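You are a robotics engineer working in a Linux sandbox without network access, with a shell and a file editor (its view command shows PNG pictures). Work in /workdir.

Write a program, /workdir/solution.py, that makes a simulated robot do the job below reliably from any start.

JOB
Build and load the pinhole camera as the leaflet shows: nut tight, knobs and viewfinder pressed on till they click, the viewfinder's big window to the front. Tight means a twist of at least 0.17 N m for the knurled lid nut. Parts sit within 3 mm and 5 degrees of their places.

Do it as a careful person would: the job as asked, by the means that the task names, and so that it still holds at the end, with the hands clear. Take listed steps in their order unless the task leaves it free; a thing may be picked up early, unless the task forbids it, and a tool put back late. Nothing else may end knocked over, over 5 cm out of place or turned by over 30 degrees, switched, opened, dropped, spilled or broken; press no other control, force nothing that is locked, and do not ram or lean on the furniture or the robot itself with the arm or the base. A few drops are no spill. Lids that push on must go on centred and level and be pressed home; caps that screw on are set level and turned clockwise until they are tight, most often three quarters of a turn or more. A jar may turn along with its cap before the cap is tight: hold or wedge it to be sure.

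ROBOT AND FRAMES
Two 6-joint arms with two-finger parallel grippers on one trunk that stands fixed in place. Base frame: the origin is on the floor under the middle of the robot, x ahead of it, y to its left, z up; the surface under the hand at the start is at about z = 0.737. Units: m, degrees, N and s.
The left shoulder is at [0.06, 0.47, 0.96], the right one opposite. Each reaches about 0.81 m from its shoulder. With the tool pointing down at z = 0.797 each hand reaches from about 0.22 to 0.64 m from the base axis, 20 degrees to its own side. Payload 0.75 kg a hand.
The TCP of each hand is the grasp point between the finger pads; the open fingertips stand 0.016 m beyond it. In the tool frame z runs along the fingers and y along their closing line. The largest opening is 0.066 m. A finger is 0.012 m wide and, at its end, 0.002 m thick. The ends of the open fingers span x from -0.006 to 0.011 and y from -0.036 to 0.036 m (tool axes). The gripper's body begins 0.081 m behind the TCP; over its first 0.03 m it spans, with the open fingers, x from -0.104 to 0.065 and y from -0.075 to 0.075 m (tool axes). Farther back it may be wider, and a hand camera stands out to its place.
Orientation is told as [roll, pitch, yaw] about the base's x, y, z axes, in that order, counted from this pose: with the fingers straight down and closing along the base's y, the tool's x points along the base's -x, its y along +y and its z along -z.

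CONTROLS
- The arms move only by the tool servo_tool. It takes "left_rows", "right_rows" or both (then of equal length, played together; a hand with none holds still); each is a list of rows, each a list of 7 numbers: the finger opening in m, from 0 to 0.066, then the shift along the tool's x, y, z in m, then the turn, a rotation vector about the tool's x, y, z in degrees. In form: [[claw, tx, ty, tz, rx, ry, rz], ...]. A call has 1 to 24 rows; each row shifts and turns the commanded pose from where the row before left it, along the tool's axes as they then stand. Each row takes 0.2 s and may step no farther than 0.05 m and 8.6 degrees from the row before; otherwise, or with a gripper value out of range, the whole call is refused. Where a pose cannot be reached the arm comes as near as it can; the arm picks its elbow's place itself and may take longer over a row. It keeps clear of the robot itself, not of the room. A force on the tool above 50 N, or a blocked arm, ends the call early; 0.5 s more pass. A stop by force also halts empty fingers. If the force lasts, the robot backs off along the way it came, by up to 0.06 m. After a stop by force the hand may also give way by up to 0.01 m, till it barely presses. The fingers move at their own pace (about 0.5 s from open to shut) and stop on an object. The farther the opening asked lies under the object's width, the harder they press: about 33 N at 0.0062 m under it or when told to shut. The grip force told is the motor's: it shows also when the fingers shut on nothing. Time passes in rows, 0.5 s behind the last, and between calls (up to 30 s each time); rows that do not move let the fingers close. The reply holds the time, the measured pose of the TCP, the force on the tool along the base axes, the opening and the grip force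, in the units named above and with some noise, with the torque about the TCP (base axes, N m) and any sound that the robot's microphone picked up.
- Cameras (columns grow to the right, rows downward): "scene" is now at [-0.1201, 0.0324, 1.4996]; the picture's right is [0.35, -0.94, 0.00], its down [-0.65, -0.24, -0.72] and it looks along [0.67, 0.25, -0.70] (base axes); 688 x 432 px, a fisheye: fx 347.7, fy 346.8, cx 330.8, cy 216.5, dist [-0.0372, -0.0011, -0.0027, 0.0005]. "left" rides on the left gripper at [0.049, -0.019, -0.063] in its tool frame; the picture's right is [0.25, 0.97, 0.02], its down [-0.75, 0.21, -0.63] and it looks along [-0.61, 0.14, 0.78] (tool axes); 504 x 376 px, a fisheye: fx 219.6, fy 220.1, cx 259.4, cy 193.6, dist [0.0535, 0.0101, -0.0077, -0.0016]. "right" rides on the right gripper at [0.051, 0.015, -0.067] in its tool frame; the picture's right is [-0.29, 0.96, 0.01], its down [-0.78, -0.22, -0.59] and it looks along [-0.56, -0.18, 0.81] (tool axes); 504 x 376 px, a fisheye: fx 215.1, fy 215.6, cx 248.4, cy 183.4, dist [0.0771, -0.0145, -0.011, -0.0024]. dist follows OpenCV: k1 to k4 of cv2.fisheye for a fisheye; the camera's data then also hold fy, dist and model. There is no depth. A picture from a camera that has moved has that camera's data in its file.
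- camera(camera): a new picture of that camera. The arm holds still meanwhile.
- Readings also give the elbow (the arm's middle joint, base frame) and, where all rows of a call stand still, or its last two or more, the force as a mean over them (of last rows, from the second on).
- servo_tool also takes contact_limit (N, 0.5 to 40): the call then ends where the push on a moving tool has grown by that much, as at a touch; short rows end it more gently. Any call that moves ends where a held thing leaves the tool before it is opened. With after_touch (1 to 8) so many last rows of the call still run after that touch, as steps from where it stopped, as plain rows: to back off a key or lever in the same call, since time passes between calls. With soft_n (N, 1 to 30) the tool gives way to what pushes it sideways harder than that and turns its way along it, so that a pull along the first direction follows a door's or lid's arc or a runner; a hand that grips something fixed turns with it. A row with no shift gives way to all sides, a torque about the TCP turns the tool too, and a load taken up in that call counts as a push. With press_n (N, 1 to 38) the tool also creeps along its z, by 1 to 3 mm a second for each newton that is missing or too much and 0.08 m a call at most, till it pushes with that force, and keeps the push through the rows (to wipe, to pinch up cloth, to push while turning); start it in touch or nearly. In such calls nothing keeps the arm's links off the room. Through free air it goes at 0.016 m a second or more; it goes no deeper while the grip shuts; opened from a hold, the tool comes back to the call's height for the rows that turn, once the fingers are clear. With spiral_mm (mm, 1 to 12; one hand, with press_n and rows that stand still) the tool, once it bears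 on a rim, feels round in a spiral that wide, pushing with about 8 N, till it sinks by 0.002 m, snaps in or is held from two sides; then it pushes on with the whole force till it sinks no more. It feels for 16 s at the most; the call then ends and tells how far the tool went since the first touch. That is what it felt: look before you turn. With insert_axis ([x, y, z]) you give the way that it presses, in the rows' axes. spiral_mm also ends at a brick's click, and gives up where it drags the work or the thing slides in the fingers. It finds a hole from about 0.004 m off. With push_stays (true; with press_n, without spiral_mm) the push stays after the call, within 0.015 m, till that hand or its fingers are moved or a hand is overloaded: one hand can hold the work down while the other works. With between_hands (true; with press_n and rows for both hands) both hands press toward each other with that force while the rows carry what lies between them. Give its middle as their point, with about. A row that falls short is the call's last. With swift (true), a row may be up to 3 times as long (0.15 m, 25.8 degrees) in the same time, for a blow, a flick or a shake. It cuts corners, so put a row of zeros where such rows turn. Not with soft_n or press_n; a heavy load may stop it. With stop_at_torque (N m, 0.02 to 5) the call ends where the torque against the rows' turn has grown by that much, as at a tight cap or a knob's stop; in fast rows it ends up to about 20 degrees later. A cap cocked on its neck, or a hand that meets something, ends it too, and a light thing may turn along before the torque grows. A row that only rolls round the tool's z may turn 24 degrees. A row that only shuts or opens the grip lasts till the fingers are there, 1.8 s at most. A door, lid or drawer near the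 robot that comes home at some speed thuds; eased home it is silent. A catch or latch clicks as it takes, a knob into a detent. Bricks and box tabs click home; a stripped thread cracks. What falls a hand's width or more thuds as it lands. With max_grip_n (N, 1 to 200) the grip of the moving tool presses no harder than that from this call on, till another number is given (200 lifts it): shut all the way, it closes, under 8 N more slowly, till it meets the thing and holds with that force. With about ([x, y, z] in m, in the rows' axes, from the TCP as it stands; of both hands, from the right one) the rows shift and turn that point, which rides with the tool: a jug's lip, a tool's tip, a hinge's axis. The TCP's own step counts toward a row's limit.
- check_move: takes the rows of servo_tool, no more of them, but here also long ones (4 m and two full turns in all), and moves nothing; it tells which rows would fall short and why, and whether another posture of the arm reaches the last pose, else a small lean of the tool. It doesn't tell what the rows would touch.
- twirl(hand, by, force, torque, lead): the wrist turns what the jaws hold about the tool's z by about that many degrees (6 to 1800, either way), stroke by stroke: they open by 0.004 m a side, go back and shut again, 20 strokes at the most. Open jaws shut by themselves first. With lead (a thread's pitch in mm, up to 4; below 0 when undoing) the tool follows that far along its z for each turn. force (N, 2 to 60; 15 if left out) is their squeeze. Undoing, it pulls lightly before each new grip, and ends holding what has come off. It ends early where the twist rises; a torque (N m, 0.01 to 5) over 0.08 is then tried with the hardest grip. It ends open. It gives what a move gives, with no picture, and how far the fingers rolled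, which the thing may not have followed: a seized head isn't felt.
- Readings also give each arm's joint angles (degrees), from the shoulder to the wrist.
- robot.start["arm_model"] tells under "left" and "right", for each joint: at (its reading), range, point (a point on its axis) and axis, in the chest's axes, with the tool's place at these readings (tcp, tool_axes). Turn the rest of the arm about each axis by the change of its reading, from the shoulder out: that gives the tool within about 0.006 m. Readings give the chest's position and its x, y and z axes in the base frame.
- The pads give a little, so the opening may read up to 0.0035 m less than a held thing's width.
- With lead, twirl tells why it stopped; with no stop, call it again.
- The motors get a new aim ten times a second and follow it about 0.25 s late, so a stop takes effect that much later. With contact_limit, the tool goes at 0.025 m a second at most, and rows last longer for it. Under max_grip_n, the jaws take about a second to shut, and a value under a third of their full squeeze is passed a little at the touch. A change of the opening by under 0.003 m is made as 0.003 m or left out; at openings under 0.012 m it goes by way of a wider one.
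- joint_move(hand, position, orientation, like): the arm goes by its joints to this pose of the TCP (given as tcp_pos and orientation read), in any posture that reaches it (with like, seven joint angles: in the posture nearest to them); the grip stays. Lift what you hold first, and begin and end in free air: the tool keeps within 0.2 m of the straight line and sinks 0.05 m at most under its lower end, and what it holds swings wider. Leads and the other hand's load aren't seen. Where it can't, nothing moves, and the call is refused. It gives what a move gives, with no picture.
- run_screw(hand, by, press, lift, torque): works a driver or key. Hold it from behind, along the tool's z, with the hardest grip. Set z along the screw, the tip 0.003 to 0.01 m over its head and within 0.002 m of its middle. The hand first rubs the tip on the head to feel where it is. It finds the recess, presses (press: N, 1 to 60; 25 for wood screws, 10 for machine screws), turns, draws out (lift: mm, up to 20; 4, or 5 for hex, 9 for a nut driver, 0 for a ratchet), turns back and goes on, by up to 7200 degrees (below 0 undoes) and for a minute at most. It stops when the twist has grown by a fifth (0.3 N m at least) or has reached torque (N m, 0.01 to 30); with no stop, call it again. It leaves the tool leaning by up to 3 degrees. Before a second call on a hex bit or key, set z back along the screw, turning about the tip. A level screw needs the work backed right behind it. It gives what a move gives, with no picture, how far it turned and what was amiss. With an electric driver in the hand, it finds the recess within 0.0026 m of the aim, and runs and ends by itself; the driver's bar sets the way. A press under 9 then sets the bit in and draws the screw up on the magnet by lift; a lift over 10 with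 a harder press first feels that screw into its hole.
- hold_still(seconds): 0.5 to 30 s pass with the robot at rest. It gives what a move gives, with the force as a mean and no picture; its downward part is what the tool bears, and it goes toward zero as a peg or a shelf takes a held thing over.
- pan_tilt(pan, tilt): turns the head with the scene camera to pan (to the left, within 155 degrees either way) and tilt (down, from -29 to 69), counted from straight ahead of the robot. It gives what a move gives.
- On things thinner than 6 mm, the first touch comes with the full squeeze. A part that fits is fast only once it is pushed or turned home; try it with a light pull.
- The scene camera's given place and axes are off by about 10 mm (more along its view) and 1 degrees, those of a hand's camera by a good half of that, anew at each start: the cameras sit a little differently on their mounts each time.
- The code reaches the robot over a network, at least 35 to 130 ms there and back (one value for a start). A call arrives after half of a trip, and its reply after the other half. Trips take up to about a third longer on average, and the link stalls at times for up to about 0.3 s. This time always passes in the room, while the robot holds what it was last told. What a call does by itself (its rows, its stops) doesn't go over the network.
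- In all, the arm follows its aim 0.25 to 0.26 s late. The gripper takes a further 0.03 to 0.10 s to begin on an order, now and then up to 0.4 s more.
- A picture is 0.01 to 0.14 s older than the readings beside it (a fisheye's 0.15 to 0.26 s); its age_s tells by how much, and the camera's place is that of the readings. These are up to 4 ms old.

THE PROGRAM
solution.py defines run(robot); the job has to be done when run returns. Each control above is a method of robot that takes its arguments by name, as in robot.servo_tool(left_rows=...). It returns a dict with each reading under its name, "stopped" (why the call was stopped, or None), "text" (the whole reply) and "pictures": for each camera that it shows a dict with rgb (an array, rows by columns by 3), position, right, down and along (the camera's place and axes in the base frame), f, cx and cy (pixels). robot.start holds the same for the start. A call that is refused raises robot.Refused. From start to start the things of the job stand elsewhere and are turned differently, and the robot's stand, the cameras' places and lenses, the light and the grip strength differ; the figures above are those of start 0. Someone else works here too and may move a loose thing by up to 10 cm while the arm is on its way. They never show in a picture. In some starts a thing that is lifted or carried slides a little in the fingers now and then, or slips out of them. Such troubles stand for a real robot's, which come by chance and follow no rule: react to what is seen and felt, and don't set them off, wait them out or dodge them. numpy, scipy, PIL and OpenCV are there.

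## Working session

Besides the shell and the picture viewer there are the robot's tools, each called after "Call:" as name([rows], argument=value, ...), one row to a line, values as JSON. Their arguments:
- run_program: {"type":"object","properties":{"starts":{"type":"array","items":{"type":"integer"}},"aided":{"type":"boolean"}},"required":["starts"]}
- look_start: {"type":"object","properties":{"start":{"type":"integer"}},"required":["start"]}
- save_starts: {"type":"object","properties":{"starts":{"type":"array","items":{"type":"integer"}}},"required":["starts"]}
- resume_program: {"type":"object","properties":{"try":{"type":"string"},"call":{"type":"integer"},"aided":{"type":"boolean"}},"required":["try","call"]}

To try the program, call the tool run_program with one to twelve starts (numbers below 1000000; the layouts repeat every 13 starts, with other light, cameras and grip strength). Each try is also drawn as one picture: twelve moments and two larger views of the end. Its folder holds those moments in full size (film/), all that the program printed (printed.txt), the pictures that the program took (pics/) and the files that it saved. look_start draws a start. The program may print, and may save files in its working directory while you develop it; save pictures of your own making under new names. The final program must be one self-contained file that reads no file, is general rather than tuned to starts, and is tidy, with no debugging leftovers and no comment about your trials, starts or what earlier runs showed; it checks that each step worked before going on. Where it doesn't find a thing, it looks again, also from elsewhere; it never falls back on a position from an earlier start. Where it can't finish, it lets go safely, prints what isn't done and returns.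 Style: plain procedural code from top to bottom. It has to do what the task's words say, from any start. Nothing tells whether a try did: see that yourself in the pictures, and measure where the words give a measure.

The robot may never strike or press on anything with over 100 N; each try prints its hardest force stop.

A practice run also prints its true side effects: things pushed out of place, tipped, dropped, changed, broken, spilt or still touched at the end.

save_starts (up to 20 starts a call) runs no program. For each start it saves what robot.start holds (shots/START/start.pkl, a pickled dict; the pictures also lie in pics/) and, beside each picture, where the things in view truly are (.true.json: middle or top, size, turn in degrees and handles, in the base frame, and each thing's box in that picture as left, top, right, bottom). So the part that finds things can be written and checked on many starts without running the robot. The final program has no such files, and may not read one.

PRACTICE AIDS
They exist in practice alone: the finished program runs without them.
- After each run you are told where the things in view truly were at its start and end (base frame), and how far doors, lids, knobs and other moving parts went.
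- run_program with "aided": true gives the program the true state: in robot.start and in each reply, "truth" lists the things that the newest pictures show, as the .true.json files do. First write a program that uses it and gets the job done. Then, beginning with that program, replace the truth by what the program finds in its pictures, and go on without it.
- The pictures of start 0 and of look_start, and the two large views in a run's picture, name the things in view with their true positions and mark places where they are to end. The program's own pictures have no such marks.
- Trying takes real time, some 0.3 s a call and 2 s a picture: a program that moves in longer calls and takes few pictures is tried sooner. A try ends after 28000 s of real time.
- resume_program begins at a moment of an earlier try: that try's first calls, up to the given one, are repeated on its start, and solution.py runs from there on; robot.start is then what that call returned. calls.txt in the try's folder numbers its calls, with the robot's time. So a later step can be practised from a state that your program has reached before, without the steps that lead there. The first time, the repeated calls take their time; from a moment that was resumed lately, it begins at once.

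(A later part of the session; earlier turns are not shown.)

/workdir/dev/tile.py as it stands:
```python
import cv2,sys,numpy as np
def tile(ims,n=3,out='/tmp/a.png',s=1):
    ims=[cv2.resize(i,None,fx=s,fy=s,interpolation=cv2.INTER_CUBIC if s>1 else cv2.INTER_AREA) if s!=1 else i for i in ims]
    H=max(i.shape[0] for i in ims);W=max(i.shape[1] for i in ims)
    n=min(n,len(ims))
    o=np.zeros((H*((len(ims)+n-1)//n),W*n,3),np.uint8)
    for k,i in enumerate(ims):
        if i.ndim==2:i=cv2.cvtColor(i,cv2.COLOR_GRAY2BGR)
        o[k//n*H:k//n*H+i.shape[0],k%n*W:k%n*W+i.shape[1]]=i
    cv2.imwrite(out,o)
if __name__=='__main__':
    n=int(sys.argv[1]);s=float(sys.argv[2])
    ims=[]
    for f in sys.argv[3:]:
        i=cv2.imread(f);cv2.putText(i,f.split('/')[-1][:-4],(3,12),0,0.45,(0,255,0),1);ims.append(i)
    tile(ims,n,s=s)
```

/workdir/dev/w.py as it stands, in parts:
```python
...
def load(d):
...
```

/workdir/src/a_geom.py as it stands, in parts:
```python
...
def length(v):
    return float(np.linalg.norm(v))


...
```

```bash
cd /workdir && cat src/d_arm.py src/f_space.py
```

```text
# ---------------------------------------------------------------- the arms' kinematics

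SIDE = {"left": -1, "right": 1}
SHOULDER = {"left": np.array([0.06, 0.47, 0.96]), "right": np.array([0.06, -0.47, 0.96])}
UPPER_ARM = np.array([0.05955, 0, 0.3])
FOREARM = 0.3
WRIST = 0.1997
LOWEST = np.array([-100, -60, 27, -168, 12, -168]) * DEG
HIGHEST = np.array([100, 66, 150, 168, 120, 168]) * DEG
SAG = np.array([0, 1.5, 0.3, 0, 0, 0]) * DEG              # how far a joint rests from its aim, at half a metre's reach
PLAY = np.array([0.17, 1.1, 0.4, 0.17, 0.17, 0.15]) * DEG   # how far its aim must lead before it moves
IDLE_TORQUES = np.array([0, 0.8, 0])
STIFFNESS = np.array([120, 150, 250, 60, 60, 16.0])         # N m per radian


def arm_frames(hand, q):
    """Pose of each joint and of the tool, and the joints' axes."""
    s = SIDE[hand]
    steps = ((SHOULDER[hand], s * Z, q[0]), (0 * X, Y, q[1]), (UPPER_ARM, Y, q[2] - np.pi / 2),
             (FOREARM * X, s * X, q[3]), (0 * X, Y, q[4]), (0 * X, s * X, q[5]), (WRIST * X, Y, np.pi / 2))
    pose, poses, axes = np.eye(4), [], []
    for link, axis, angle in steps:
        joint = turn(axis * angle)
        joint[:3, 3] = link
        pose = pose @ joint
        poses.append(pose)
        axes.append(pose[:3, :3] @ axis)
    return poses, np.array(axes[:6])


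def arm_pose(hand, q):
    return arm_frames(hand, q)[0][-1]


def arm_jacobian(hand, q, point=(0, 0, 0)):
    """Motion of a point of the tool (given in tool axes) and the tool's turn, per joint."""
    poses, axes = arm_frames(hand, q)
    levers = apply(poses[-1], point) - np.array([p[:3, 3] for p in poses[:6]])
    return np.vstack([np.cross(axes, levers).T, axes.T])


def arm_angles(hand, pose):
    """Joint angles for a tool pose, or None beyond the arm's length."""
    wrist = pose[:3, 3] - WRIST * pose[:3, 2] - SHOULDER[hand]
    far, upper = length(wrist), length(UPPER_ARM)
    if not 0.1 < far < upper + FOREARM:
        return None
    from_up = np.arccos(wrist[2] / far)
    shoulder = from_up - np.arccos((upper ** 2 + far ** 2 - FOREARM ** 2) / (2 * upper * far)) - np.arctan2(*UPPER_ARM[::2])
    forearm = from_up + np.arccos((FOREARM ** 2 + far ** 2 - upper ** 2) / (2 * FOREARM * far))
    m = (turn(Z * heading(wrist)) @ turn(Y * (forearm - np.pi / 2))).T @ pose @ turn(-Y * np.pi / 2)
    s = SIDE[hand]
    return np.array([s * heading(wrist), shoulder, forearm - shoulder, s * np.arctan2(m[1, 0], -m[2, 0]),
                     np.arccos(np.clip(m[0, 0], -1, 1)), s * np.arctan2(m[0, 1], m[0, 2])])


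def angles_for(job, hand, pose, slack=0.0):
    """The joint readings that put the real tool at a pose, or None. slack widens the joints' ranges."""
    q = arm_angles(hand, pose)
    if q is None:
        return None
    q = wrap(q - job[hand]["offsets"])
    return q if np.all(q > LOWEST - slack) and np.all(q < HIGHEST + slack) else None


def tool_pose(job, hand, q=None):
    """Where the tool really is, by the calibrated arm."""
    return arm_pose(hand, (job[hand]["q"] if q is None else q) + job[hand]["offsets"])


# ---------------------------------------------------------------- moving soft joints with friction

def read_pose(reading, hand):
    pose = shift(reading[hand + "_tcp_pos"])
    pose[:3, :3] = Rotation.from_euler("xyz", reading[hand + "_orientation"], degrees=True).as_matrix() * (-1, 1, -1)
    return pose


def take_reading(job, reading):
    """Keep a reply's joint angles (refined by the finer TCP reading), openings, motor torques and sounds."""
    job["reading"] = reading
    for hand in HANDS:
        arm = job[hand]
        q = np.delete(reading[hand + "_joint angles"], 2) * DEG
        weights = 1 / np.repeat([0.05 * MM, 0.03 * DEG], 3)
        slopes = arm_jacobian(hand, q) * weights[:, None]
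        miss = gap(arm_pose(hand, q), read_pose(reading, hand)) * weights
        arm["q"] = q + np.linalg.solve(slopes.T @ slopes + np.eye(6) / (0.05 * DEG) ** 2, slopes.T @ miss)
        arm["width"] = reading[hand + "_grip_width"]
        arm["torques"] = arm_jacobian(hand, arm["q"], -WRIST * Z)[:3].T @ reading.get(hand + "_mean force", reading[hand + "_force"])
    job["sounds"] += [reading["heard"]] if "heard" in reading else []
    return reading


def load_share(hand, q):
    """Sag and friction of the shoulder grow with the arm's reach."""
    share = np.ones(6)
    share[1] = length(apply(arm_pose(hand, q), -0.13 * Z)[:2] - SHOULDER[hand][:2]) / 0.5
    return share


def find_aim(job, hand):
    """After the robot has set its own aim, work out from the motor torques where that lies."""
    arm = job[hand]
    take_reading(job, job["robot"].servo_tool(**{hand + "_rows": [[arm["claw"], 0, 0, 0, 0, 0, 0]] * 5}))
    lead = -SAG * load_share(hand, arm["q"])
    lead[1:3] -= (arm["torques"][1:3] - IDLE_TORQUES[1:]) / STIFFNESS[1:3]
    arm.update(lead=-SAG, aim_q=arm["q"] + lead, aim=arm_pose(hand, arm["q"] + lead))


def strained(job, hand):
    """Whether an arm's motors work against more than their friction and their load."""
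    arm = job[hand]
    most = np.array([2.5, 5.8, 4.3]) * np.maximum(load_share(hand, arm["q"])[:3], 1) + np.array([0, 2.5, 1.5]) * (arm["holds"] == "body")
    return bool(np.any(np.abs(arm["torques"][:3] - IDLE_TORQUES) > most))


def send(job, hand, aims, pace=0.04, **options):
    """Lead the arm's aim through joint angles. Gives False if the call was cut short."""
    arm = job[hand]
    steps = []
    aim, last = arm["aim"], arm["aim_q"]
    for goal in aims:
        pieces = [arm_pose(hand, q) for q in np.linspace(last, goal, 7)]
        speed = 6 * np.abs([gap(a, b) for a, b in zip(pieces, pieces[1:])])
        count = max(np.linalg.norm(speed[:, :3], axis=1).max() / pace, np.linalg.norm(speed[:, 3:], axis=1).max() / min(8 * DEG, 8 * pace))
        for q in np.linspace(last, goal, int(count) + 2)[1:]:
            row = gap(np.eye(4), inv(aim) @ arm_pose(hand, q)) * (count > 0)
            row = np.concatenate([row[:3].round(4), (row[3:] / DEG).round(2)])
            aim = aim @ shift(row[:3]) @ turn(row[3:] * DEG)
            steps.append(([float(arm["claw"]), *row.tolist()], aim, q))
        last = goal
    for first in range(0, len(steps), 24):
        chunk = steps[first:first + 24]
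        reply = take_reading(job, job["robot"].servo_tool(**{hand + "_rows": [s[0] for s in chunk]}, **options))
        _, arm["aim"], arm["aim_q"] = chunk[-1]
        if reply["stopped"] or "out of reach" in reply["text"]:
            find_aim(job, hand)
            return False
    return True


def learn_leads(job, hand, before, goal, way):
    """From how the joints that were driven one way missed their goals, learn their sag and friction and where their aims lie."""
    arm, share = job[hand], load_share(hand, goal)
    most = 0.8 * DEG + 0.15 * np.abs(goal - before)[:3].max()
    stuck = way * (arm["q"] - before) < 0.02 * DEG
    miss = (np.clip((goal - arm["q"]) / share, -most, most) + stuck * way * 0.02 * DEG) * (way != 0)
    turned_round = (way != arm["way"]) & (np.abs(goal - before) > 0.6 * DEG)
    widening = np.clip(arm["play"] + 0.15 * miss * way * turned_round, 0.6 * PLAY, 1.5 * PLAY) - arm["play"]
    lead = arm["lead"] + 0.8 * miss - widening * way
    arm.update(play=arm["play"] + widening, lead=np.clip(lead, -1.3 * SAG - 0.3 * DEG, -0.7 * SAG + 0.3 * DEG))
    if np.any(lead != arm["lead"]):
        arm["aim_q"] = arm["aim_q"] - (lead - arm["lead"]) * share
        arm["aim"] = arm_pose(hand, arm["aim_q"])


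def drive(job, hand, path, pace=0.04, joints=np.ones(6, bool), free=True):
    """Take some joints through a path, leading their aims by sag and friction; the others keep their aims.

    Gives False if the move was cut short or, where it was to end in free air, ends against something."""
    arm = job[hand]
    before = last = arm["q"]
    aims, way = [], arm["way"] * ~joints
    for q in path:
        moving = joints & (np.abs(q - last) > 0.03 * DEG)
        way, last = np.where(moving, np.sign(q - last), way), np.where(moving, q, last)
        lead = (arm["lead"] + way * arm["play"]) * load_share(hand, q)
        if len(path) > 1 and not aims:
            aims.append(np.where(joints, before + lead, arm["aim_q"]))
        aims.append(np.where(joints, q + lead, arm["aim_q"]))
    went = send(job, hand, aims + [aims[-1]] * 3, pace) and not (free and strained(job, hand))
    if went and free:
        learn_leads(job, hand, before, last, way * joints)
    note("  STRAINED", hand, arm["torques"][:3]) if not went else None
    arm["way"] = way
    return went


def pause(job, hand, rows=1):
    return send(job, hand, [job[hand]["aim_q"]] * rows)


def relax(job, hand):
    """Let an arm rest where it is, pushing no way."""
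    return drive(job, hand, [job[hand]["q"]], 0.01, free=False)


def set_claw(job, hand, opening, **options):
    job[hand]["claw"] = float(np.clip(opening, 0, OPEN))
    return send(job, hand, [job[hand]["aim_q"]] * 2, **options)


def glide(job, hand, goal, pace=0.02, free=True):
    """Move the tool along a straight line."""
    start = tool_pose(job, hand)
    step = gap(start, goal)
    count = int(max(length(step[:3]) / 0.02, length(step[3:]) / (7 * DEG))) + 2
    path = [angles_for(job, hand, moved(start, step * k / count), 5 * DEG) for k in range(1, count + 1)]
    path = [q for q in path if q is not None]
    return bool(path) and drive(job, hand, path, pace, free=free)


def landing(job, hand, goal, point):
    """For a point of the tool: its height over its goal, its miss if the shoulder alone lowered it, and its motion per joint."""
    miss = gap(tool_pose(job, hand) @ shift(point), goal @ shift(point))
    slopes = arm_jacobian(hand, job[hand]["q"] + job[hand]["offsets"], point)
    return -miss[2], miss - slopes[:, 1] * miss[2] / slopes[2, 1], slopes


def wrist_step(slopes, miss):
    """The step of the wrist's joints and the shoulder that makes up a miss in place and heading."""
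    step = np.zeros(6)
    step[[1, 3, 4, 5]] = np.linalg.lstsq(slopes[np.ix_([0, 1, 2, 5], [1, 3, 4, 5])], miss[[0, 1, 2, 5]], rcond=0.01)[0]
    return step


def settle(job, hand, goal, point, within, over=0.0, leeway=1.5 * MM, tries=10):
    """Nudge the joints, last those of the wrist alone, till a point of the tool hangs at a height over where goal has it."""
    for attempt in range(tries + 1):
        height, miss, slopes = landing(job, hand, goal, point)
        step = wrist_step(slopes, miss)
        askew = length((miss - slopes @ step)[3:]) > 0.7 * DEG + 8 * within
        level = abs(height - over) < leeway and (over == 0 or job[hand]["way"][1] > 0)
        lift = over - height if over == 0 else over + 1.5 * leeway - height if height < over - 0.5 * leeway else min(over - height, -MM)
        if length(miss[:2]) < within and abs(miss[5]) < 0.1 * DEG + 10 * within and level and not askew:
            return True
        if askew:
            step = np.linalg.solve(slopes.T @ slopes + 1e-6 * np.eye(6), slopes.T @ miss)
        step[1] = (step[1] + lift / slopes[2, 1]) * (askew or not level)
        least = np.append(np.array([0.6 * MM] * 3 + [0.5 * within] * 2) / np.linalg.norm(slopes[:3, :5], axis=0), 0.2 * DEG)
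        step = step * min(0.85, 4 * DEG / (np.abs(step).max() + 1e-9)) * (np.abs(step) > least)
        if attempt == tries or not drive(job, hand, [job[hand]["q"] + step], joints=step != 0):
            break
    return False


def sink(job, hand, depth):
    """Lower the tool with the shoulder alone. Where something stops it, it bears on that with half a newton per mm left."""
    arm = job[hand]
    step = np.eye(6)[1] * -depth / arm_jacobian(hand, arm["q"] + arm["offsets"])[2, 1]
    return drive(job, hand, [arm["q"] + step], 0.004, step != 0, False)
# ---------------------------------------------------------------- keeping clear of things

def finger_skin():
    """Balls (x, y, z, radius) that cover one finger; y counts from its pad."""
    balls = []
    for back in np.array([0, 3, 7, 12, 18, 25, 35, 47, 60, 75.4]) * MM:
        corners = FINGER_TIP + (FINGER_ROOT - FINGER_TIP) * back / (75.4 * MM)
        corners[:, 0] = np.where(corners[:, 0] < 0, np.minimum(corners[:, 0], -6 * MM), np.maximum(corners[:, 0], 10 * MM))
        ring = np.vstack([corners, (corners + np.roll(corners, 1, 0)) / 2])
        balls += [(*point, 0.1 * back) for point in ring]
    return np.array(balls)


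def ball_block(xs, ys, zs, radius):
    return np.array([(x, y, z, radius) for x in xs for y in ys for z in zs]) * MM


FINGER_SKIN = finger_skin()
HAND_SKIN = np.vstack([ball_block((-14, 14), range(-63, 64, 21), (-97, -122), 20),       # the fingers' rail
                       ball_block((-82, -50), (-10, 10), (-103, -132), 26),               # the block on its back
                       ball_block([45], (-12, 12), [-98], 22), ball_block([0], [0], (-160, -200), 48)])
PLATFORM = (0.2, 0.84)          # front and top of the plate that the arms stand on
JOINT_LEVERS = (0.6, 0.6, 0.4, 0.25, 0.25, 0.1)
PARKED = np.array([0, -35, 110, 0, 95, 0]) * DEG


def hand_skin(job, hand, width):
    fingers = FINGER_SKIN + (0, width / 2, 0, 0)
    return np.vstack([fingers, fingers * (1, -1, 1, 1), HAND_SKIN, np.append(job[hand]["mount"][:3, 3], 20 * MM)])


def part_skin(job, name, pose, radius=0.0):
    points = job["shapes"][name]["edge_points"]
    points = apply(pose, points[::len(points) // 150 + 1])
    return np.column_stack([points, np.full(len(points), radius)])


def carried(pose, balls):
    return np.column_stack([apply(pose, balls[:, :3]), balls[:, 3]])


def arm_skin(job, hand, q):
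    """Balls that cover the forearm, the hand and what it holds."""
    arm = job[hand]
    poses, _ = arm_frames(hand, q + arm["offsets"])
    balls = [carried(poses[-1], hand_skin(job, hand, arm["width"]))]
    balls.append(np.column_stack([np.linspace(poses[2][:3, 3], poses[3][:3, 3], 7), np.full(7, 45 * MM)]))
    if arm["holds"]:
        balls.append(part_skin(job, arm["holds"], poses[-1] @ arm["held"]))
    return np.vstack(balls)


def distance_to(shape, pose, points):
    """Signed distance of points from a shape."""
    local = np.abs(apply(inv(pose), points)[:, None] - shape["centres"])
    flat = np.stack([np.hypot(local[..., 0], local[..., 1]), 0 * local[..., 1], local[..., 2]], -1)
    beyond = np.where(shape["round"][:, None], flat, local) - shape["halves"]
    return (np.linalg.norm(np.maximum(beyond, 0), axis=2) + np.minimum(beyond.max(2), 0)).min(1)


def room_clearance(job, balls):
    x, z, radius = balls[:, 0], balls[:, 2], balls[:, 3]
    return float((np.minimum(z - job["table"] - job["unknown_height"], np.maximum(x - PLATFORM[0], z - PLATFORM[1])) - radius).min())


def clearance(job, balls, ignore=()):
    """Least distance of balls from the things on the table, up to 4 cm."""
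    least = 0.04
    for name, pose in job["places"].items():
        shape = job["shapes"][name]
        close = balls[np.linalg.norm(balls[:, :3] - apply(pose, shape["middle"]), axis=1) - balls[:, 3] < shape["radius"] + least]
        doubt = (0.01 if len(job["sightings"]) > 3 else 0.05) * (name == "leaflet")
        if name not in ignore and len(close):
            least = min(least, float((distance_to(shape, pose, close[:, :3]) - close[:, 3]).min()) - doubt)
    return least


def balls_apart(balls, others):
    return float((cdist(balls[:, :3], others[:, :3]) - balls[:, 3:] - others[:, 3]).min())


def arms_apart(job, hand, q):
    """Least distance of an arm at some joint angles from the other arm."""
    return balls_apart(arm_skin(job, hand, q), arm_skin(job, OTHER[hand], job[OTHER[hand]]["q"]))


def arm_clearance(job, hand, q):
    """Least distance of an arm from the room, the things and the other arm."""
    balls = arm_skin(job, hand, q)
    return min(room_clearance(job, balls), clearance(job, balls), arms_apart(job, hand, q))


def is_clear(job, hand, a, b, ends, wanted):
    """Whether the joints can go straight from a to b with the wanted room, or near the path's ends with what these have."""
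    for q in job["dice"].permutation(np.linspace(a, b, int(np.abs(b - a) @ JOINT_LEVERS / 0.022) + 2)):
        if arm_clearance(job, hand, q) < min(wanted, *(room - 3 * MM + 3 * wanted * np.abs(q - end) @ JOINT_LEVERS for end, room in ends)):
            return False
    return True


def raised(job, hand, q, height):
    """The joint angles with the wrist lifted, and drawn in where the arm is too short, the tool keeping its direction."""
    pose = tool_pose(job, hand, q)
    inward = unit((SHOULDER[hand] - pose[:3, 3]) * (1, 1, 0))
    for pull in (0, 0.15, 0.3, 0.5, 0.8):
        lifted = angles_for(job, hand, shift(height * (Z + pull * inward)) @ pose, 3 * DEG)
        if lifted is not None and np.abs(lifted - q).max() < 60 * DEG and lifted[2] > min(q[2] - 2 * DEG, 42 * DEG):
            return lifted
    return q - np.array([0, 1.7 * height, 0, 0, 0, 0])


def withdrawn(job, hand, q, height, back, aside):
    """The joint angles with the hand drawn back toward its shoulder, lifted, and swung toward its own side."""
    pose = tool_pose(job, hand, q)
    nearer = angles_for(job, hand, shift(back * unit((SHOULDER[hand] + 0.2 * X - pose[:3, 3]) * (1, 1, 0))) @ pose, 3 * DEG)
    q = raised(job, hand, nearer if nearer is not None and np.abs(nearer - q).max() < 80 * DEG else q, height)
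    return q - np.array([2 * aside, 0, 0, 0, 0, 0])


DETOURS = [(0.05, 0, 0), (0.1, 0, 0), (0.01, 0.06, 0), (0.01, 0, 0.05), (0.16, 0, 0), (0.05, 0.07, 0), (0.06, 0, 0.07),
           (0.03, 0.13, 0), (0.02, 0, 0.14), (0.1, 0.15, 0), (0.12, 0, 0.14), (0.06, 0.1, 0.15)]


def detours(job, hand, q, extra):
    """Postures to pass through on leaving or nearing one: drawn back in set ways, then some extra ones at random."""
    for detour in DETOURS:
        yield withdrawn(job, hand, q, *detour)
    for _ in range(extra):
        yield np.clip(q + (job["dice"].normal(size=6) - np.eye(6)[1]) * (0.12, 0.12, 0.18, 0.1, 0.1, 0.1), LOWEST, HIGHEST)


def route(job, hand, goal):
    """A path to joint angles, higher or wider where the direct one passes close to something. None if all are blocked."""
    start = job[hand]["q"]
    ends = [(q, arm_clearance(job, hand, q)) for q in (start, goal)]
    for wanted, extra in ((0.035, 0), (0.02, 20), (0.008, 40)) if arms_apart(job, hand, goal) > 4 * MM else ():
        if is_clear(job, hand, start, goal, ends, wanted):
            return [(start + goal) / 2, goal]
        corners = ([], [])
        for pair in zip(detours(job, hand, start, extra), detours(job, hand, goal, extra)):
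            for side, (end, corner) in enumerate(zip((start, goal), pair)):
                if is_clear(job, hand, end, corner, ends, wanted):
                    corners[side].append(corner)
                    for partner in corners[1 - side][:14]:
                        first, second = (partner, corner) if side else (corner, partner)
                        if is_clear(job, hand, first, second, ends, wanted):
                            return [first] * 3 + [second] * 3 + [(second + 2 * goal) / 3, goal]
    note("  no path", hand)
    return None


def back_off(job, hand):
    """Draw an arm back a little from what it pushes against."""
    arm = job[hand]
    push = arm["aim_q"] - arm["lead"] - arm["q"]
    drive(job, hand, [arm["q"] - push * 0.015 / max(0.015, np.abs(push) @ JOINT_LEVERS)], 0.01, free=False)


def travel(job, hand, goal):
    """Take an arm to joint angles by a free path, slowly with the heavy body. Gives whether it got there."""
    path = None if goal is None else route(job, hand, goal)
    went = path is not None and drive(job, hand, path, 0.012 if job[hand]["holds"] == "body" else 0.04)
    if path and not went and strained(job, hand):
        back_off(job, hand)
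    return went and (np.abs(job[hand]["q"] - goal) @ JOINT_LEVERS < 0.02 or drive(job, hand, [goal]))


def park(job, hand):
    return np.abs(job[hand]["q"] - PARKED).max() < 5 * DEG or travel(job, hand, PARKED)


def make_way(job, hand):
    """Park the other arm to leave the table to this one, which goes first if it blocks that."""
    return park(job, OTHER[hand]) or park(job, hand) and park(job, OTHER[hand])


# ---------------------------------------------------------------- choosing where to look from

def tool_axes(bearing, lean, spin):
    """The tool leaning from straight down toward a bearing, and spun about its own axis."""
    return turn(Z * bearing) @ turn(-Y * lean) @ turn(Z * spin) @ np.diag([-1.0, 1, -1, 1])


def hidden_by_things(job, eye, point, ignore):
    way = unit(point - eye)[None]
    return any(cast(job["shapes"][name], apply(inv(pose), eye), way @ pose[:3, :3])[0][0] < length(point - eye)
               for name, pose in job["places"].items() if name not in ignore)


def look_poses(job, hand, point, distance, slope, bearing, ignore, room):
    """Free postures, best first, that show a point from about a distance, looking down at about a slope and along a bearing."""
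    mount = job[hand]["mount"]
    sight = unit(np.array([0.0, 0, 0.06]) - mount[:3, 3])
    outward = heading(point - SHOULDER[hand])
    options = []
    for lean, side in [(0, 0)] + [(a, b) for a in (15, 30, 45, 60, 75) for b in range(-90, 91, 30 if a < 40 else 15)]:
        for spin in range(-160, 161, 20 if lean < 20 else 40):
            axes = tool_axes(outward + side * DEG, lean * DEG, spin * DEG)
            way = axes[:3, :3] @ sight
            cost = 2 * abs(np.arcsin(-way[2]) - slope) + 0.2 * lean * DEG
            cost += 0 if bearing is None else 2.5 * np.cos(slope) * abs(wrap(heading(way) - bearing))
            for farther in (0, 0.03, 0.07) if cost < 2.5 else ():
                eye = point - way * (distance + farther)
                q = angles_for(job, hand, shift(eye - axes[:3, :3] @ mount[:3, 3]) @ axes)
                if q is not None:
                    options.append((cost + 9 * farther + 0.1 * np.abs(q - job[hand]["q"]).max(), q, eye))
    for _, q, eye in sorted(options, key=lambda option: option[0]):
        if not hidden_by_things(job, eye, point, ignore) and arm_clearance(job, hand, q) >= room:
            if all(arms_apart(job, hand, q + np.eye(6)[1] * tilt * DEG) > room / 2 for tilt in (-2.5, 2.5)):   # the other may rise or sink
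                yield q


def look_at(job, hand, point, distance, slope=55 * DEG, bearing=None, ignore=(), room=0.02):
    """Take a picture of a point with a hand's camera. None if the hand gets nowhere near."""
    for _ in range(2):
        for _, q in zip(range(4), look_poses(job, hand, point, distance, slope, bearing, ignore, room)):
            if travel(job, hand, q):
                return snap(job, hand)
        park(job, hand)
    return None


def nearest_hand(point):
    return "left" if point[1] > 0 else "right"
```

```bash
cd /workdir && cat dev/w.py; cat dev/cover.py; cat dev/ed.py
```

```text
import sys,glob,pickle,time,json,os;sys.path.insert(0,'/workdir/dev')
for f in sorted(glob.glob('/workdir/src/*.py')): exec(compile(open(f).read(),f,'exec'))
_mv=make_view
exec(open('/workdir/dev/harness.py').read())
make_view=_mv
def note(*a): print(' '.join(('%.3g' % x if isinstance(x, float) else str(x)) for x in a))
from tile import tile
_s=open('/workdir/dev/v.py').read()
exec(_s[_s.index('def draw'):_s.index('def tpose')]+_s[_s.index('def refine'):]);F6=np.diag([.02]*3+[.1]*3)
def load(d):
    if not os.path.isdir(d): d=sorted(glob.glob('/workdir/runs/'+d.replace('_','_start')))[-1]
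    D=pickle.load(open(d+'/dev.pkl','rb'));D['dir']=d
    for c in('left','right','scene'):
        fs=sorted(glob.glob(d+'/pics/*_%s.png'%c),key=lambda f:int(os.path.basename(f).split('_')[0]))
        js=[json.load(open(f[:-3]+'json')) if os.path.exists(f[:-3]+'json') else None for f in fs];k=0
        for r in D['views']:
            if r['camera']==c:
                m=[i for i,j in enumerate(js) if j and all(j.get(x)==(list(r['picture'][x]) if x!='age_s' else r['picture'].get(x)) for x in('position','along','age_s'))]
                r['file']=fs[m[-1]] if m else fs[min(k+(r['n']>0),len(fs)-1)];k+=r['n']>0
    return D
def jobat(D,rec,final=False):
    job=copy.deepcopy(rec['job'])
    if final:
        last=D['views'][-1]['job']
        for h in HANDS:
            for k in('offsets','mount','fingers_seen'):job[h][k]=last[h][k]
        for k in('table','scale'):job[k]=last[k]
    job.setdefault('leaflet',(.8,0,0,.42));job.setdefault('dice',np.random.default_rng(0));job.setdefault('fitted',[]);job.setdefault('sounds',[])
    set_scale(job,job['scale']);return job
def getview(D,rec,final=False):
    if isinstance(rec,int): rec=[r for r in D['views'] if r['n']>=rec][0]
    job=jobat(D,rec,final)
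    rgb=np.ascontiguousarray(cv2.imread(rec['file'])[...,::-1])
    v=make_view(job,rec['camera'],{**rec['picture'],'rgb':rgb});v.update(n=rec['n'],tag=rec['tag'],truth=rec['truth'])
    return job,v
def pic(v,gam=.6,label=None,flip=True):
    im=(255*(v['rgb'][...,::-1]/255.)**gam).astype(np.uint8)
    if flip and v['camera']!='scene':im=im[::-1,::-1]
    im=im.copy();cv2.putText(im,label or '%s %s'%(v['n'],v['tag']),(3,14),0,.5,(0,255,0),1);return im
def virt(v,target,half,n=300,gam=.6,label=None,asp=1):
    p=v['pose'][:3,3];a=unit(np.array(target)-p);r=unit(np.cross(a,Z));d=np.cross(a,r)
    u,w=np.meshgrid(np.linspace(-half,half,n),np.linspace(-half*asp,half*asp,int(n*asp)))
    uv=project(v,np.array(target)+u[...,None]*r+w[...,None]*d).astype(np.float32)
    im=cv2.remap(np.ascontiguousarray(v['image'][...,::-1]),uv[...,0],uv[...,1],cv2.INTER_CUBIC)
    im=(255*np.clip(im*.85,0,1)**gam).astype(np.uint8)
    if label:cv2.putText(im,label,(3,14),0,.45,(0,120,0),1)
    return im
if os.path.exists('/tmp/a.png'):os.remove('/tmp/a.png')
RUNS=['012_1']+['013_%d'%k for k in(0,2,3,4,5,6,7,8,9,10,11,12)];RUNS[0],RUNS[1]=RUNS[1],RUNS[0]
def truthat(D,n,name):
    best=None
    for k,_,_,r in D['calls']:
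        for t in r.get('truth') or []:
            if NAMES.get(t['name'])==name and (best is None or abs(k-n)<best[0]):best=(abs(k-n),t)
def offset(D):
    job=jobat(D,D['views'][-1]);return apply(job['places']['body'],np.array([0,-4,45.5])*MM*job['scale'])-D['truth']['body']['centre']
def stateat(D,n):
    job=jobat(D,[v for v in D['views'] if v['n']<=n][-1])
    r=[c for c in D['calls'] if c[0]<=n and 'left_joint angles' in c[3]][-1][3]; take_reading(job,r); return job
def series(D,name,a,b):
    job=jobat(D,D['views'][-1]);last=None
    for k,_,_,r in D['calls']:
        ts={NAMES.get(t['name']):t for t in r.get('truth') or []}
        if a<=k<=b and name.replace('second ','') in ts and 'body' in ts:
            DEV['truth']=ts;DEV['last_truth']=r['truth'];s=rel_truth(job,name)[9:]
            if s!=last:print(k,s,end='; ')
            last=s
    print()
def sight_views(D,n):
    recs=[r for r in D['views'] if r['n']<=n][-3:]
    job=jobat(D,recs[-1]);hand=[h for h in HANDS if job[h]['holds']][0]
    recs=[r for r in recs if np.abs(r['job'][hand]['q']-job[hand]['q']).max()<.15*DEG and r['n']>n-14]
    return job,hand,[getview(D,r)[1] for r in recs]
def overlay(v,target,half,placed,n=400,label=None):
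    im=virt(v,target,half,n,label=label)
    p=v['pose'][:3,3];a=unit(np.array(target)-p);r=unit(np.cross(a,Z));d=np.cross(a,r)
    for (shape,pose,others),col in zip(placed,((0,255,0),(0,0,255),(255,0,0))):
        for w in apply(pose,outline(v,shape,pose,others)[0]):
            w=p+(w-p)*((target-p)@a)/((w-p)@a)-target
            cv2.circle(im,(int((w@r/half+1)*n/2),int((w@d/half+1)*n/2)),1,col,-1)
    return im
exec(open('/workdir/dev/w.py').read())
def note(*a):pass
D=load('026_3');rng=np.random.default_rng(1)
base=jobat(D,D['views'][-1]);order=list(SEATS)
def lying(job,name,rest,x,y,yaw):
    p=turn(Z*yaw)@rest@shift(-job['shapes'][name]['middle'])
    return shift(x,y,job['table']-apply(p,job['shapes'][name]['edge_points'])[:,2].min())@p
def step(job,name):
    plan = plan_grasp(job, name, lambda hand, grasp: seating_cost(job, hand, name, grasp))
    if plan:return 'D',plan
    takes = {hand: top_grasps(job, OTHER[hand], name) for hand in HANDS}
    plan = plan_grasp(job, name, lambda hand, grasp: 0 if plan_meeting(job, hand, name, grasp, takes[hand])[0] < np.inf else np.inf)
    if plan:return 'H',plan
    plan=plan_grasp(job,name)
    return ('m',plan) if plan else ('-',None)
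for name in sys.argv[2:]:
  for k,rest in enumerate(RESTS[name]):
    if rest[2,2]>.9:continue
    out=[];t=time.time()
    for i in range(int(sys.argv[1])):
        job=copy.deepcopy(base);job['fitted']=order[:order.index(name)];set_scale(job,job['scale']);job['places']={'body':base['places']['body']}
        for h in HANDS: job[h].update(holds=None,q=PARKED,width=OPEN)
        x,y=(rng.uniform(.42,.55),rng.uniform(-.3,.3)) if i%2 else (rng.uniform(.55,.66),rng.uniform(-.2,.2))
        job['places'][name]=lying(job,name,rest,x,y,rng.uniform(0,6.3));s=''
        for _ in range(3):
            c,plan=step(job,name);s+=c
            if c!='m':
                if plan:s+=str(round(lean_of(job['places'][name]@plan['pose'])/DEG))
                break
            pose=job['places'].pop(name);sp=next(free_spots(job,plan['hand'],name,pose,plan,(0.38,-.2*SIDE[plan['hand']])),None)
            if sp is None:s+='x';break
            job['places'][name]=sp
        out.append(s)
    print(name,k,' '.join(out),'%.0fs'%(time.time()-t),flush=True)
import os;os.chdir('/workdir')
def sub(f,*pairs):
    s=open(f).read()
    for a,b in zip(pairs[::2],pairs[1::2]):
        assert a in s,(f,a); s=s.replace(a,b)
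    open(f,'w').write(s)
def between(f,a,b,new):
    s=open(f).read();i=s.index(a);j=s.index(b,i) if b else len(s);open(f,'w').write(s[:i]+new+s[j:])
```

```bash
cd /workdir && ./n 027_16 109 142; echo; ./n 027_20 111 150; echo; ./n 027_22 224 262; echo ; ./n 027_17 900 1060 'sight|rub|round'
```

```text
109 bring body [] [-257.4 -98.4 0 0 0 108.6]
109 move to [330 0] -75 ('left', 0.87, 23)
114 place body 0.932 1145 [0 0.2 0] [0.3 0.1 0]
118 down -0.124 [0.8 0]
120 closed body 5 6.02 [0.4 -1.6 0.3]
122 held body 0.913 357 [1.4 -0.4 0.4] [0.4 0.7 0]
123 INJECTED body 14
123 REPLY servo_tool {'stopped in row 4 (left hand)': 'the force on the tool passed its limit at 50 N (the readings are from after the stop); the commanded pose is now the measured one'}
124 STRAINED left [-0.1 0.3 -0.4]
125 REPLY servo_tool {'stopped in row 10 (left hand)': 'the arm was blocked; the commanded pose is now the measured one'}
126 STRAINED left [0 0.5 -0.5]
127 REPLY servo_tool {'stopped in row 6 (left hand)': 'the force on the tool passed its limit at 50 N (the readings are from after the stop); the commanded pose is now the measured one'}
128 STRAINED left [0 0.7 -0.6]
129 REPLY servo_tool {'stopped in row 7 (left hand)': 'the force on the tool passed its limit at 50 N (the readings are from after the stop); the commanded pose is now the measured one'}
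130 STRAINED left [-0.2 0.8 -0.7]
139 bring body [] [-91.5 -98.6 1.2 0.4 0.2 -161.4]
139 move to [330 0] -75 ('left', 0.09, 0)

111 bring body [] [-249.9 2.1 0 0 0 90.5]
111 move to [330 0] -75 ('right', 1.25, 38)
116 place body 0.849 1106 [-0.6 0.3 0.1] [0.3 0.1 -0.1]
122 down -0.984 [-0.7 0.1]
124 closed body 5.5 6.41 [2.5 0.1 0.1]
126 held body 0.687 323 [-0.8 0.1 0.7] [-0.2 -1.1 -0.5]
127 INJECTED body 9
127 REPLY servo_tool {'stopped in row 7 (right hand)': 'the force on the tool passed its limit at 50 N (the readings are from after the stop); the commanded pose is now the measured one'}
128 STRAINED right [-0.2 -0.2 -1.4]
129 REPLY servo_tool {'stopped in row 9 (right hand)': 'the force on the tool passed its limit at 50 N (the readings are from after the stop); the commanded pose is now the measured one'}
130 STRAINED right [0.1 0.1 -0.8]
131 REPLY servo_tool {'stopped in row 10 (right hand)': 'the force on the tool passed its limit at 50 N (the readings are from after the stop); the commanded pose is now the measured one'}
132 STRAINED right [0.2 -0.2 -1.3]
142 bring body [] [-62.8 409.8 1.4 0.4 0 -149.4]
142 move to [330 0] -75 ('right', 0.13, 0)
147 place body 0.207 1362 [-1.9 -1.6 -0.3] [0.3 -0.3 4.5]
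147 forget body None

224 spot [525 230] 74.4 ('mask', 0.97, 918, -0.0)
224 survey [] []
224 lies [('mask', [0.5 0.2 0.7], 90)]
224 fetch mask left 3.24 0.936
228 place mask 0.951 810 [0.3 0.3 0.1] [0.1 -0.5 0]
232 down 0.781 [1.2 -0.2]
233 REPLY servo_tool {'stopped in row 1 (left hand)': 'the force on the tool passed its limit at 50 N (the readings are from after the stop); the commanded pose is now the measured one'}
235 closed mask 0 6.38 [0.1 -0.8 2]
238 fetch mask left 3.18 0.488
242 place mask 0.891 863 [0.2 -9.2 0.2] [0.1 0.1 0.3]
249 down 1.1 [0.3 -0.5]
251 closed mask 0 6.38 [0.5 -0.2 2.4]
254 fetch mask left 3.15 0.566
258 place mask 0.883 878 [0 0.1 0.1] [-0.3 0.1 0]

908 entered [0 1.4 65.2 1.7 -5.4 -1.7] 69.8
911 lower 55 [0 1.4 65.2 1.7 -5.4 -1.7] 2.07
912 lower 44.7 [-5.3 0.7 44.5 1.5 -3.9 -1.7] -2.32
912 lower 34.5 [-5.3 0.7 44.5 1.5 -3.9 -1.7] -2.32
913 lower 24.2 [-6.2 0.6 39 1.4 -3.6 -1.7] -2.49
914 lower 14 [-8.1 0.5 29.1 1.2 -2.6 -1.5] -2.1
922 STRAINED left [-0.4 -6.3 -3.1]
925 place body 0.301 638 [-5.9 -5 2.6] [1.9 -0.8 1.2]
928 STRAINED left [0.7 -7.7 -3.8]
933 REPLY servo_tool {'stopped in row 1 (left hand)': 'the force on the tool passed its limit at 50 N (the readings are from after the stop); the commanded pose is now the measured one'}
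935 place body 0.749 421 [-4.3 -3.5 2.8] [-1 -1.4 9]
935 FITTED spool TRUE off [1.2 -1.3 2] yaw -70 tilt 178
935 fetch lid left 0.385 0.42
940 place lid 0.861 526 [-0.6 -0.4 0.3] [0.1 0.3 -0.2]
947 down 0.822 [1 0.1]
949 closed lid 58.8 59.2 [-0.4 -0.1 0.7]
950 seat lid left True 0
951 INJECTED lid 8
952 STRAINED left [-0.3 -1.9 2.4]
952 LOST lid
975 spot [423 119] 113 ('lid', 0.56, 8809, 1.0)
975 survey [] ['WRONG knob 12 mm 0 deg' 'WRONG nut 12 mm 0 deg' 'WRONG body 10 mm -10 deg' 'WRONG plate 17 mm 0 deg' 'WRONG lid 6 mm -179 deg']
975 lies [('lid', [0.4 0.1 0.7], 177)]
975 fetch lid left 0.45 0.265
979 place lid 0.898 396 [-1.5 1.5 3.7] [2.9 0.4 0.1]
985 down 0.019 [-0.4 -0.6]
987 closed lid 58.8 59.2 [0.5 0.1 -0.1]
988 seat lid left True 0
1040 seat lid left True 0
```

```bash
cd /workdir && cat > dev/lies.py <<'EOF'
import sys,glob,re
for d in sorted(glob.glob('/workdir/runs/%s_start*'%sys.argv[1]),key=lambda d:int(d.split('start')[-1])):
    seen=set();out=[]
    for l in open(d+'/notes.txt'):
        if ' lies ' in l:
            for m in re.finditer(r"\('([a-z ]+)', \[(.*?)\], (\S+?)\)",l):
                k=(m[1],m[2])
                if k not in seen: seen.add(k);out.append('%s@%s(%s t%s)'%(m[1],l.split()[0],' '.join(str(round(float(x)*1000)) for x in m[2].split(',')),m[3].split('.')[0]))
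    print(d.split('start')[-1],' '.join(out))
EOF
python3 dev/lies.py 027
```

```text
14 body@120(380 24 785 t0) mask@211(505 196 741 t90) plate@387(495 172 740 t90) shutter@540(456 151 743 t86) film@683(645 28 751 t90) spool@795(433 -31 751 t90) lid@927(648 -378 747 t0) nut@1029(410 0 746 t0) knob@1117(510 -117 751 t91) second knob@1117(577 -236 758 t0) knob@1227(318 55 820 t0) second knob@1227(497 -127 754 t180) finder@1344(524 159 751 t7)
16 mask@226(406 58 751 t90) plate@430(424 101 750 t90) shutter@541(373 164 762 t90) spool@741(389 -73 761 t90) lid@895(379 -197 756 t0) nut@978(535 -97 755 t0) knob@1068(442 -97 763 t180) second knob@1068(642 -202 767 t0) knob@1180(313 58 830 t0) second knob@1180(501 -50 758 t64) finder@1379(453 114 760 t0)
17 body@162(506 85 792 t0) mask@253(677 309 747 t89) plate@391(483 284 744 t90) plate@438(482 302 744 t90) plate@478(479 314 744 t90) shutter@581(528 456 757 t114) film@729(438 -49 756 t90) spool@857(507 -121 756 t90) lid@975(417 114 749 t177)
19 mask@177(544 415 742 t90) mask@212(410 6 742 t90) plate@373(556 141 742 t90) shutter@494(455 83 744 t84) film@618(675 214 753 t90) spool@741(593 -247 753 t90) lid@896(456 151 748 t0) nut@986(392 -10 747 t0) knob@1127(424 42 752 t91) second knob@1127(538 -191 759 t0) knob@1267(324 64 825 t0) second knob@1267(472 -96 755 t180) finder@1376(581 238 752 t0)
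20 body@166(381 -408 791 t0) mask@268(535 162 780 t90) plate@464(471 339 760 t90) shutter@691(443 249 753 t104) film@883(471 -64 755 t90) spool@1004(549 100 755 t90) lid@1132(417 -108 750 t0) nut@1223(476 -64 749 t180) knob@1316(461 -55 752 t64) second knob@1316(562 -239 762 t0) knob@1459(493 -135 752 t64) second knob@1459(562 -239 786 t0) finder@1574(475 205 754 t0)
22 body@128(567 75 792 t0) mask@224(515 240 749 t90) plate@363(498 253 748 t90) shutter@478(547 253 752 t90) film@612(568 149 777 t0) spool@740(623 -245 763 t82) lid@862(681 -235 754 t0) nut@976(439 -68 753 t0) knob@1061(359 44 761 t180) second knob@1061(435 -238 765 t0) second knob@1217(417 -126 761 t180) finder@1377(452 47 758 t0)
```

```bash
cd /workdir && cat > /tmp/t.py <<'EOF'
exec(open('/workdir/dev/w.py').read())
for run,h,a,b in (('027_16','left',118,134),('027_20','right',122,136),('027_22','left',231,235)):
    D=load(run)
    for k,nm,kw,r in D['calls']:
        if a<=k<=b and h+'_force' in r:
            rows=kw.get(h+'_rows',[])
            print(k,len(rows),np.delete(r[h+'_joint angles'],2),np.round(np.array(r[h+'_tcp_pos'])*1000),r[h+'_force'],r[h+'_grip_width'],(r['stopped'] or '')[:20])
    print()
EOF
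python3 /tmp/t.py
```

```text
118 4 [ 31.3  55.3  46.   12.7  62.4 139.9] [579. 109. 835.] [15.4, -9.4, 10.0] 0.0281 
119 2 [ 31.3  55.3  46.   12.8  62.4 139.9] [579. 108. 836.] [4.0, -3.4, 6.3] 0.005 
120 2 [ 31.3  55.3  46.   12.8  62.4 139.9] [579. 108. 836.] [4.1, -3.5, 6.0] 0.005 
121 17 [ 31.3  55.5  44.6  12.2  65.1 140.7] [576. 111. 839.] [-7.2, 4.5, -13.3] 0.005 
123 23 [ 31.3  54.7  46.3  12.   65.4 141. ] [571. 115. 838.] [5.1, -2.7, -0.5] 0.005 injected
124 5 [ 31.3  54.7  46.3  12.   65.4 141. ] [571. 115. 838.] [6.5, -3.0, 0.4] 0.005 
125 24 [ 31.2  54.5  43.7  11.2  73.5 142.9] [558. 124. 849.] [8.9, -5.7, -0.3] 0.005 stopped in row 10 (l
126 5 [ 31.2  54.5  43.7  11.2  73.5 142.9] [558. 124. 849.] [8.0, -4.7, 0.0] 0.005 
127 24 [ 31.2  54.4  44.4  11.   75.  143.4] [552. 129. 845.] [11.7, -6.3, -0.1] 0.005 stopped in row 6 (le
128 5 [ 31.2  54.4  44.4  11.   75.  143.4] [552. 129. 845.] [9.2, -5.3, 0.6] 0.005 
129 24 [ 31.2  53.6  44.8  10.6  78.  144.1] [543. 136. 850.] [9.6, -5.5, 0.2] 0.005 stopped in row 7 (le
130 5 [ 31.2  53.6  44.9  10.6  77.9 144. ] [543. 136. 850.] [11.1, -7.0, 0.9] 0.005 
131 24 [37.  45.9 53.5 17.1 91.3 69.8] [437. 112. 889.] [29.9, -20.7, -5.0] 0.005 
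132 14 [38.  48.1 59.2 18.3 84.9 57.3] [424. 106. 842.] [8.9, -5.3, 3.5] 0.005 
133 4 [38.1 48.1 59.2 18.3 85.2 57.2] [422. 107. 842.] [1.0, 0.5, -11.5] 0.005 
134 4 [38.1 48.1 59.2 18.2 85.3 57.1] [422. 107. 841.] [8.4, -7.0, -12.2] 0.005 

122 4 [39.3 56.7 48.7  9.9 38.5 -0.8] [581. -16. 836.] [-14.3, -11.9, 3.2] 0.0281 
123 2 [39.3 56.5 48.5  9.9 38.6 -0.8] [581. -15. 839.] [-5.5, -4.7, 6.8] 0.0055 
124 2 [39.3 56.5 48.5  9.9 38.6 -0.8] [581. -15. 839.] [-6.2, -5.1, 7.0] 0.0055 
125 17 [39.3 56.4 48.2  9.5 40.4 -0.7] [579. -17. 839.] [2.6, 2.4, -12.1] 0.0055 
127 18 [39.4 55.9 47.6  9.  44.9 -0.1] [570. -22. 840.] [-3.1, -2.1, 1.2] 0.0055 injected
128 5 [39.4 55.9 47.7  9.  44.6 -0.1] [571. -22. 840.] [9.8, 7.8, 2.1] 0.0055 
129 24 [39.3 55.4 47.6  9.3 48.5  0. ] [562. -28. 840.] [10.2, 9.6, 1.1] 0.0055 stopped in row 9 (ri
130 5 [39.3 55.4 47.6  9.3 48.4  0. ] [562. -28. 840.] [7.7, 6.0, 1.2] 0.0055 
131 24 [39.3 54.6 46.6  8.8 54.5  0.6] [552. -35. 848.] [13.0, 11.1, 1.8] 0.0055 stopped in row 10 (r
132 5 [39.3 54.6 46.6  8.8 54.4  0.6] [552. -35. 848.] [8.8, 8.3, 1.4] 0.0055 
133 24 [37.6 31.9 59.7  2.9 70.3 19.1] [ 507. -114.  985.] [24.1, 19.4, -0.7] 0.0055 
134 24 [ 29.9   9.8 105.  -24.   76.1 106.3] [ 404. -363.  939.] [15.9, 8.2, -5.5] 0.0055 
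135 20 [ 28.2  16.7 120.2 -34.4  63.5 136.1] [ 373. -417.  846.] [4.5, 4.2, 7.7] 0.0055 
136 4 [ 28.3  16.8 120.2 -34.6  63.6 136.3] [ 373. -417.  845.] [-3.9, 0.0, 15.6] 0.0055 

231 4 [29.4 47.  70.9  1.1 63.5 31.6] [512. 212. 781.] [-6.2, 3.3, 2.6] 0.0281 
232 8 [29.5 48.6 70.9  0.9 61.8 31.5] [512. 211. 766.] [0.1, -0.2, 4.5] 0.0281 
233 2 [29.6 48.5 71.   0.9 61.6 31.5] [512. 210. 767.] [-6.7, 2.0, -1.0] 0.0 stopped in row 1 (le
234 5 [29.6 48.5 71.1  0.5 61.6 31.5] [513. 211. 766.] [0.8, -0.6, 0.5] 0.0 
235 2 [29.6 48.5 71.1  0.5 61.6 31.5] [513. 211. 766.] [0.9, -1.0, -0.8] 0.0 
```

```bash
cd /workdir && cat > dev/slips.py <<'EOF'
exec(open('/workdir/dev/w.py').read())
for d in sorted(glob.glob('/workdir/runs/0*_start*')):
    if d.split('/')[-1][:3] < sys.argv[1] or not os.path.exists(d+'/dev.pkl'): continue
    D=pickle.load(open(d+'/dev.pkl','rb'))
    closes=[(int(l.split()[0]),l.split()[2]) for l in D['notes'] if ' closed ' in l]
    out=[]
    for k,nm,kw,r in D['calls']:
        if r.get('stopped') and 'left the tool' in r['stopped']:
            c=[x for x in closes if x[0]<=k]
            if not c: continue
            h='left' if 'left_rows' in kw else 'right'
            r0=[x for x in D['calls'] if x[0]==c[-1][0]][0][3]
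            p=np.array(r[h+'_tcp_pos'])-r0[h+'_tcp_pos']
            out.append('%s#%d +%dcalls dt%.0f dxy%d dz%d t%d'%(c[-1][1],len(c),k-c[-1][0],r['clock']-r0['clock'],length(p[:2])*1000,p[2]*1000,r['clock']))
    print(d.split('/')[-1].replace('_start','_'),len(closes),'; '.join(out),end=' | ' if not out else '\n')
EOF
python3 dev/slips.py 021
```

```text
021_1 3 nut#3 +82calls dt207 dxy160 dz80 t518
021_6 4  | 023_0 0  | 023_5 0  | 024_0 9  | 024_5 14  | 024_6 12  | 025_0 12  | 025_1 6  | 025_10 13 nut#9 +247calls dt366 dxy150 dz81 t1658; nut#9 +306calls dt445 dxy153 dz75 t1736; nut#9 +587calls dt835 dxy180 dz75 t2126
025_11 12  | 025_12 14 lid#7 +2calls dt5 dxy1 dz128 t1106
025_2 1  | 025_3 12  | 025_4 12 plate#4 +1calls dt2 dxy0 dz28 t486; nut#11 +274calls dt400 dxy204 dz80 t1559; nut#11 +284calls dt414 dxy211 dz85 t1572; nut#11 +389calls dt571 dxy203 dz85 t1729
025_7 13  | 025_8 9  | 025_9 14  | 026_0 9 nut#9 +2calls dt5 dxy3 dz121 t1602
026_1 12  | 026_11 14  | 026_2 16 body#2 +3calls dt5 dxy2 dz63 t280
026_3 15  | 026_4 2 body#2 +3calls dt6 dxy17 dz110 t268
026_7 10  | 026_8 13  | 027_14 31 mask#4 +1calls dt2 dxy3 dz9 t492
027_16 30  | 027_17 22  | 027_19 31 mask#3 +2calls dt8 dxy411 dz172 t453
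027_20 26 shutter#10 +32calls dt78 dxy66 dz3 t1963
027_22 27  | 
```

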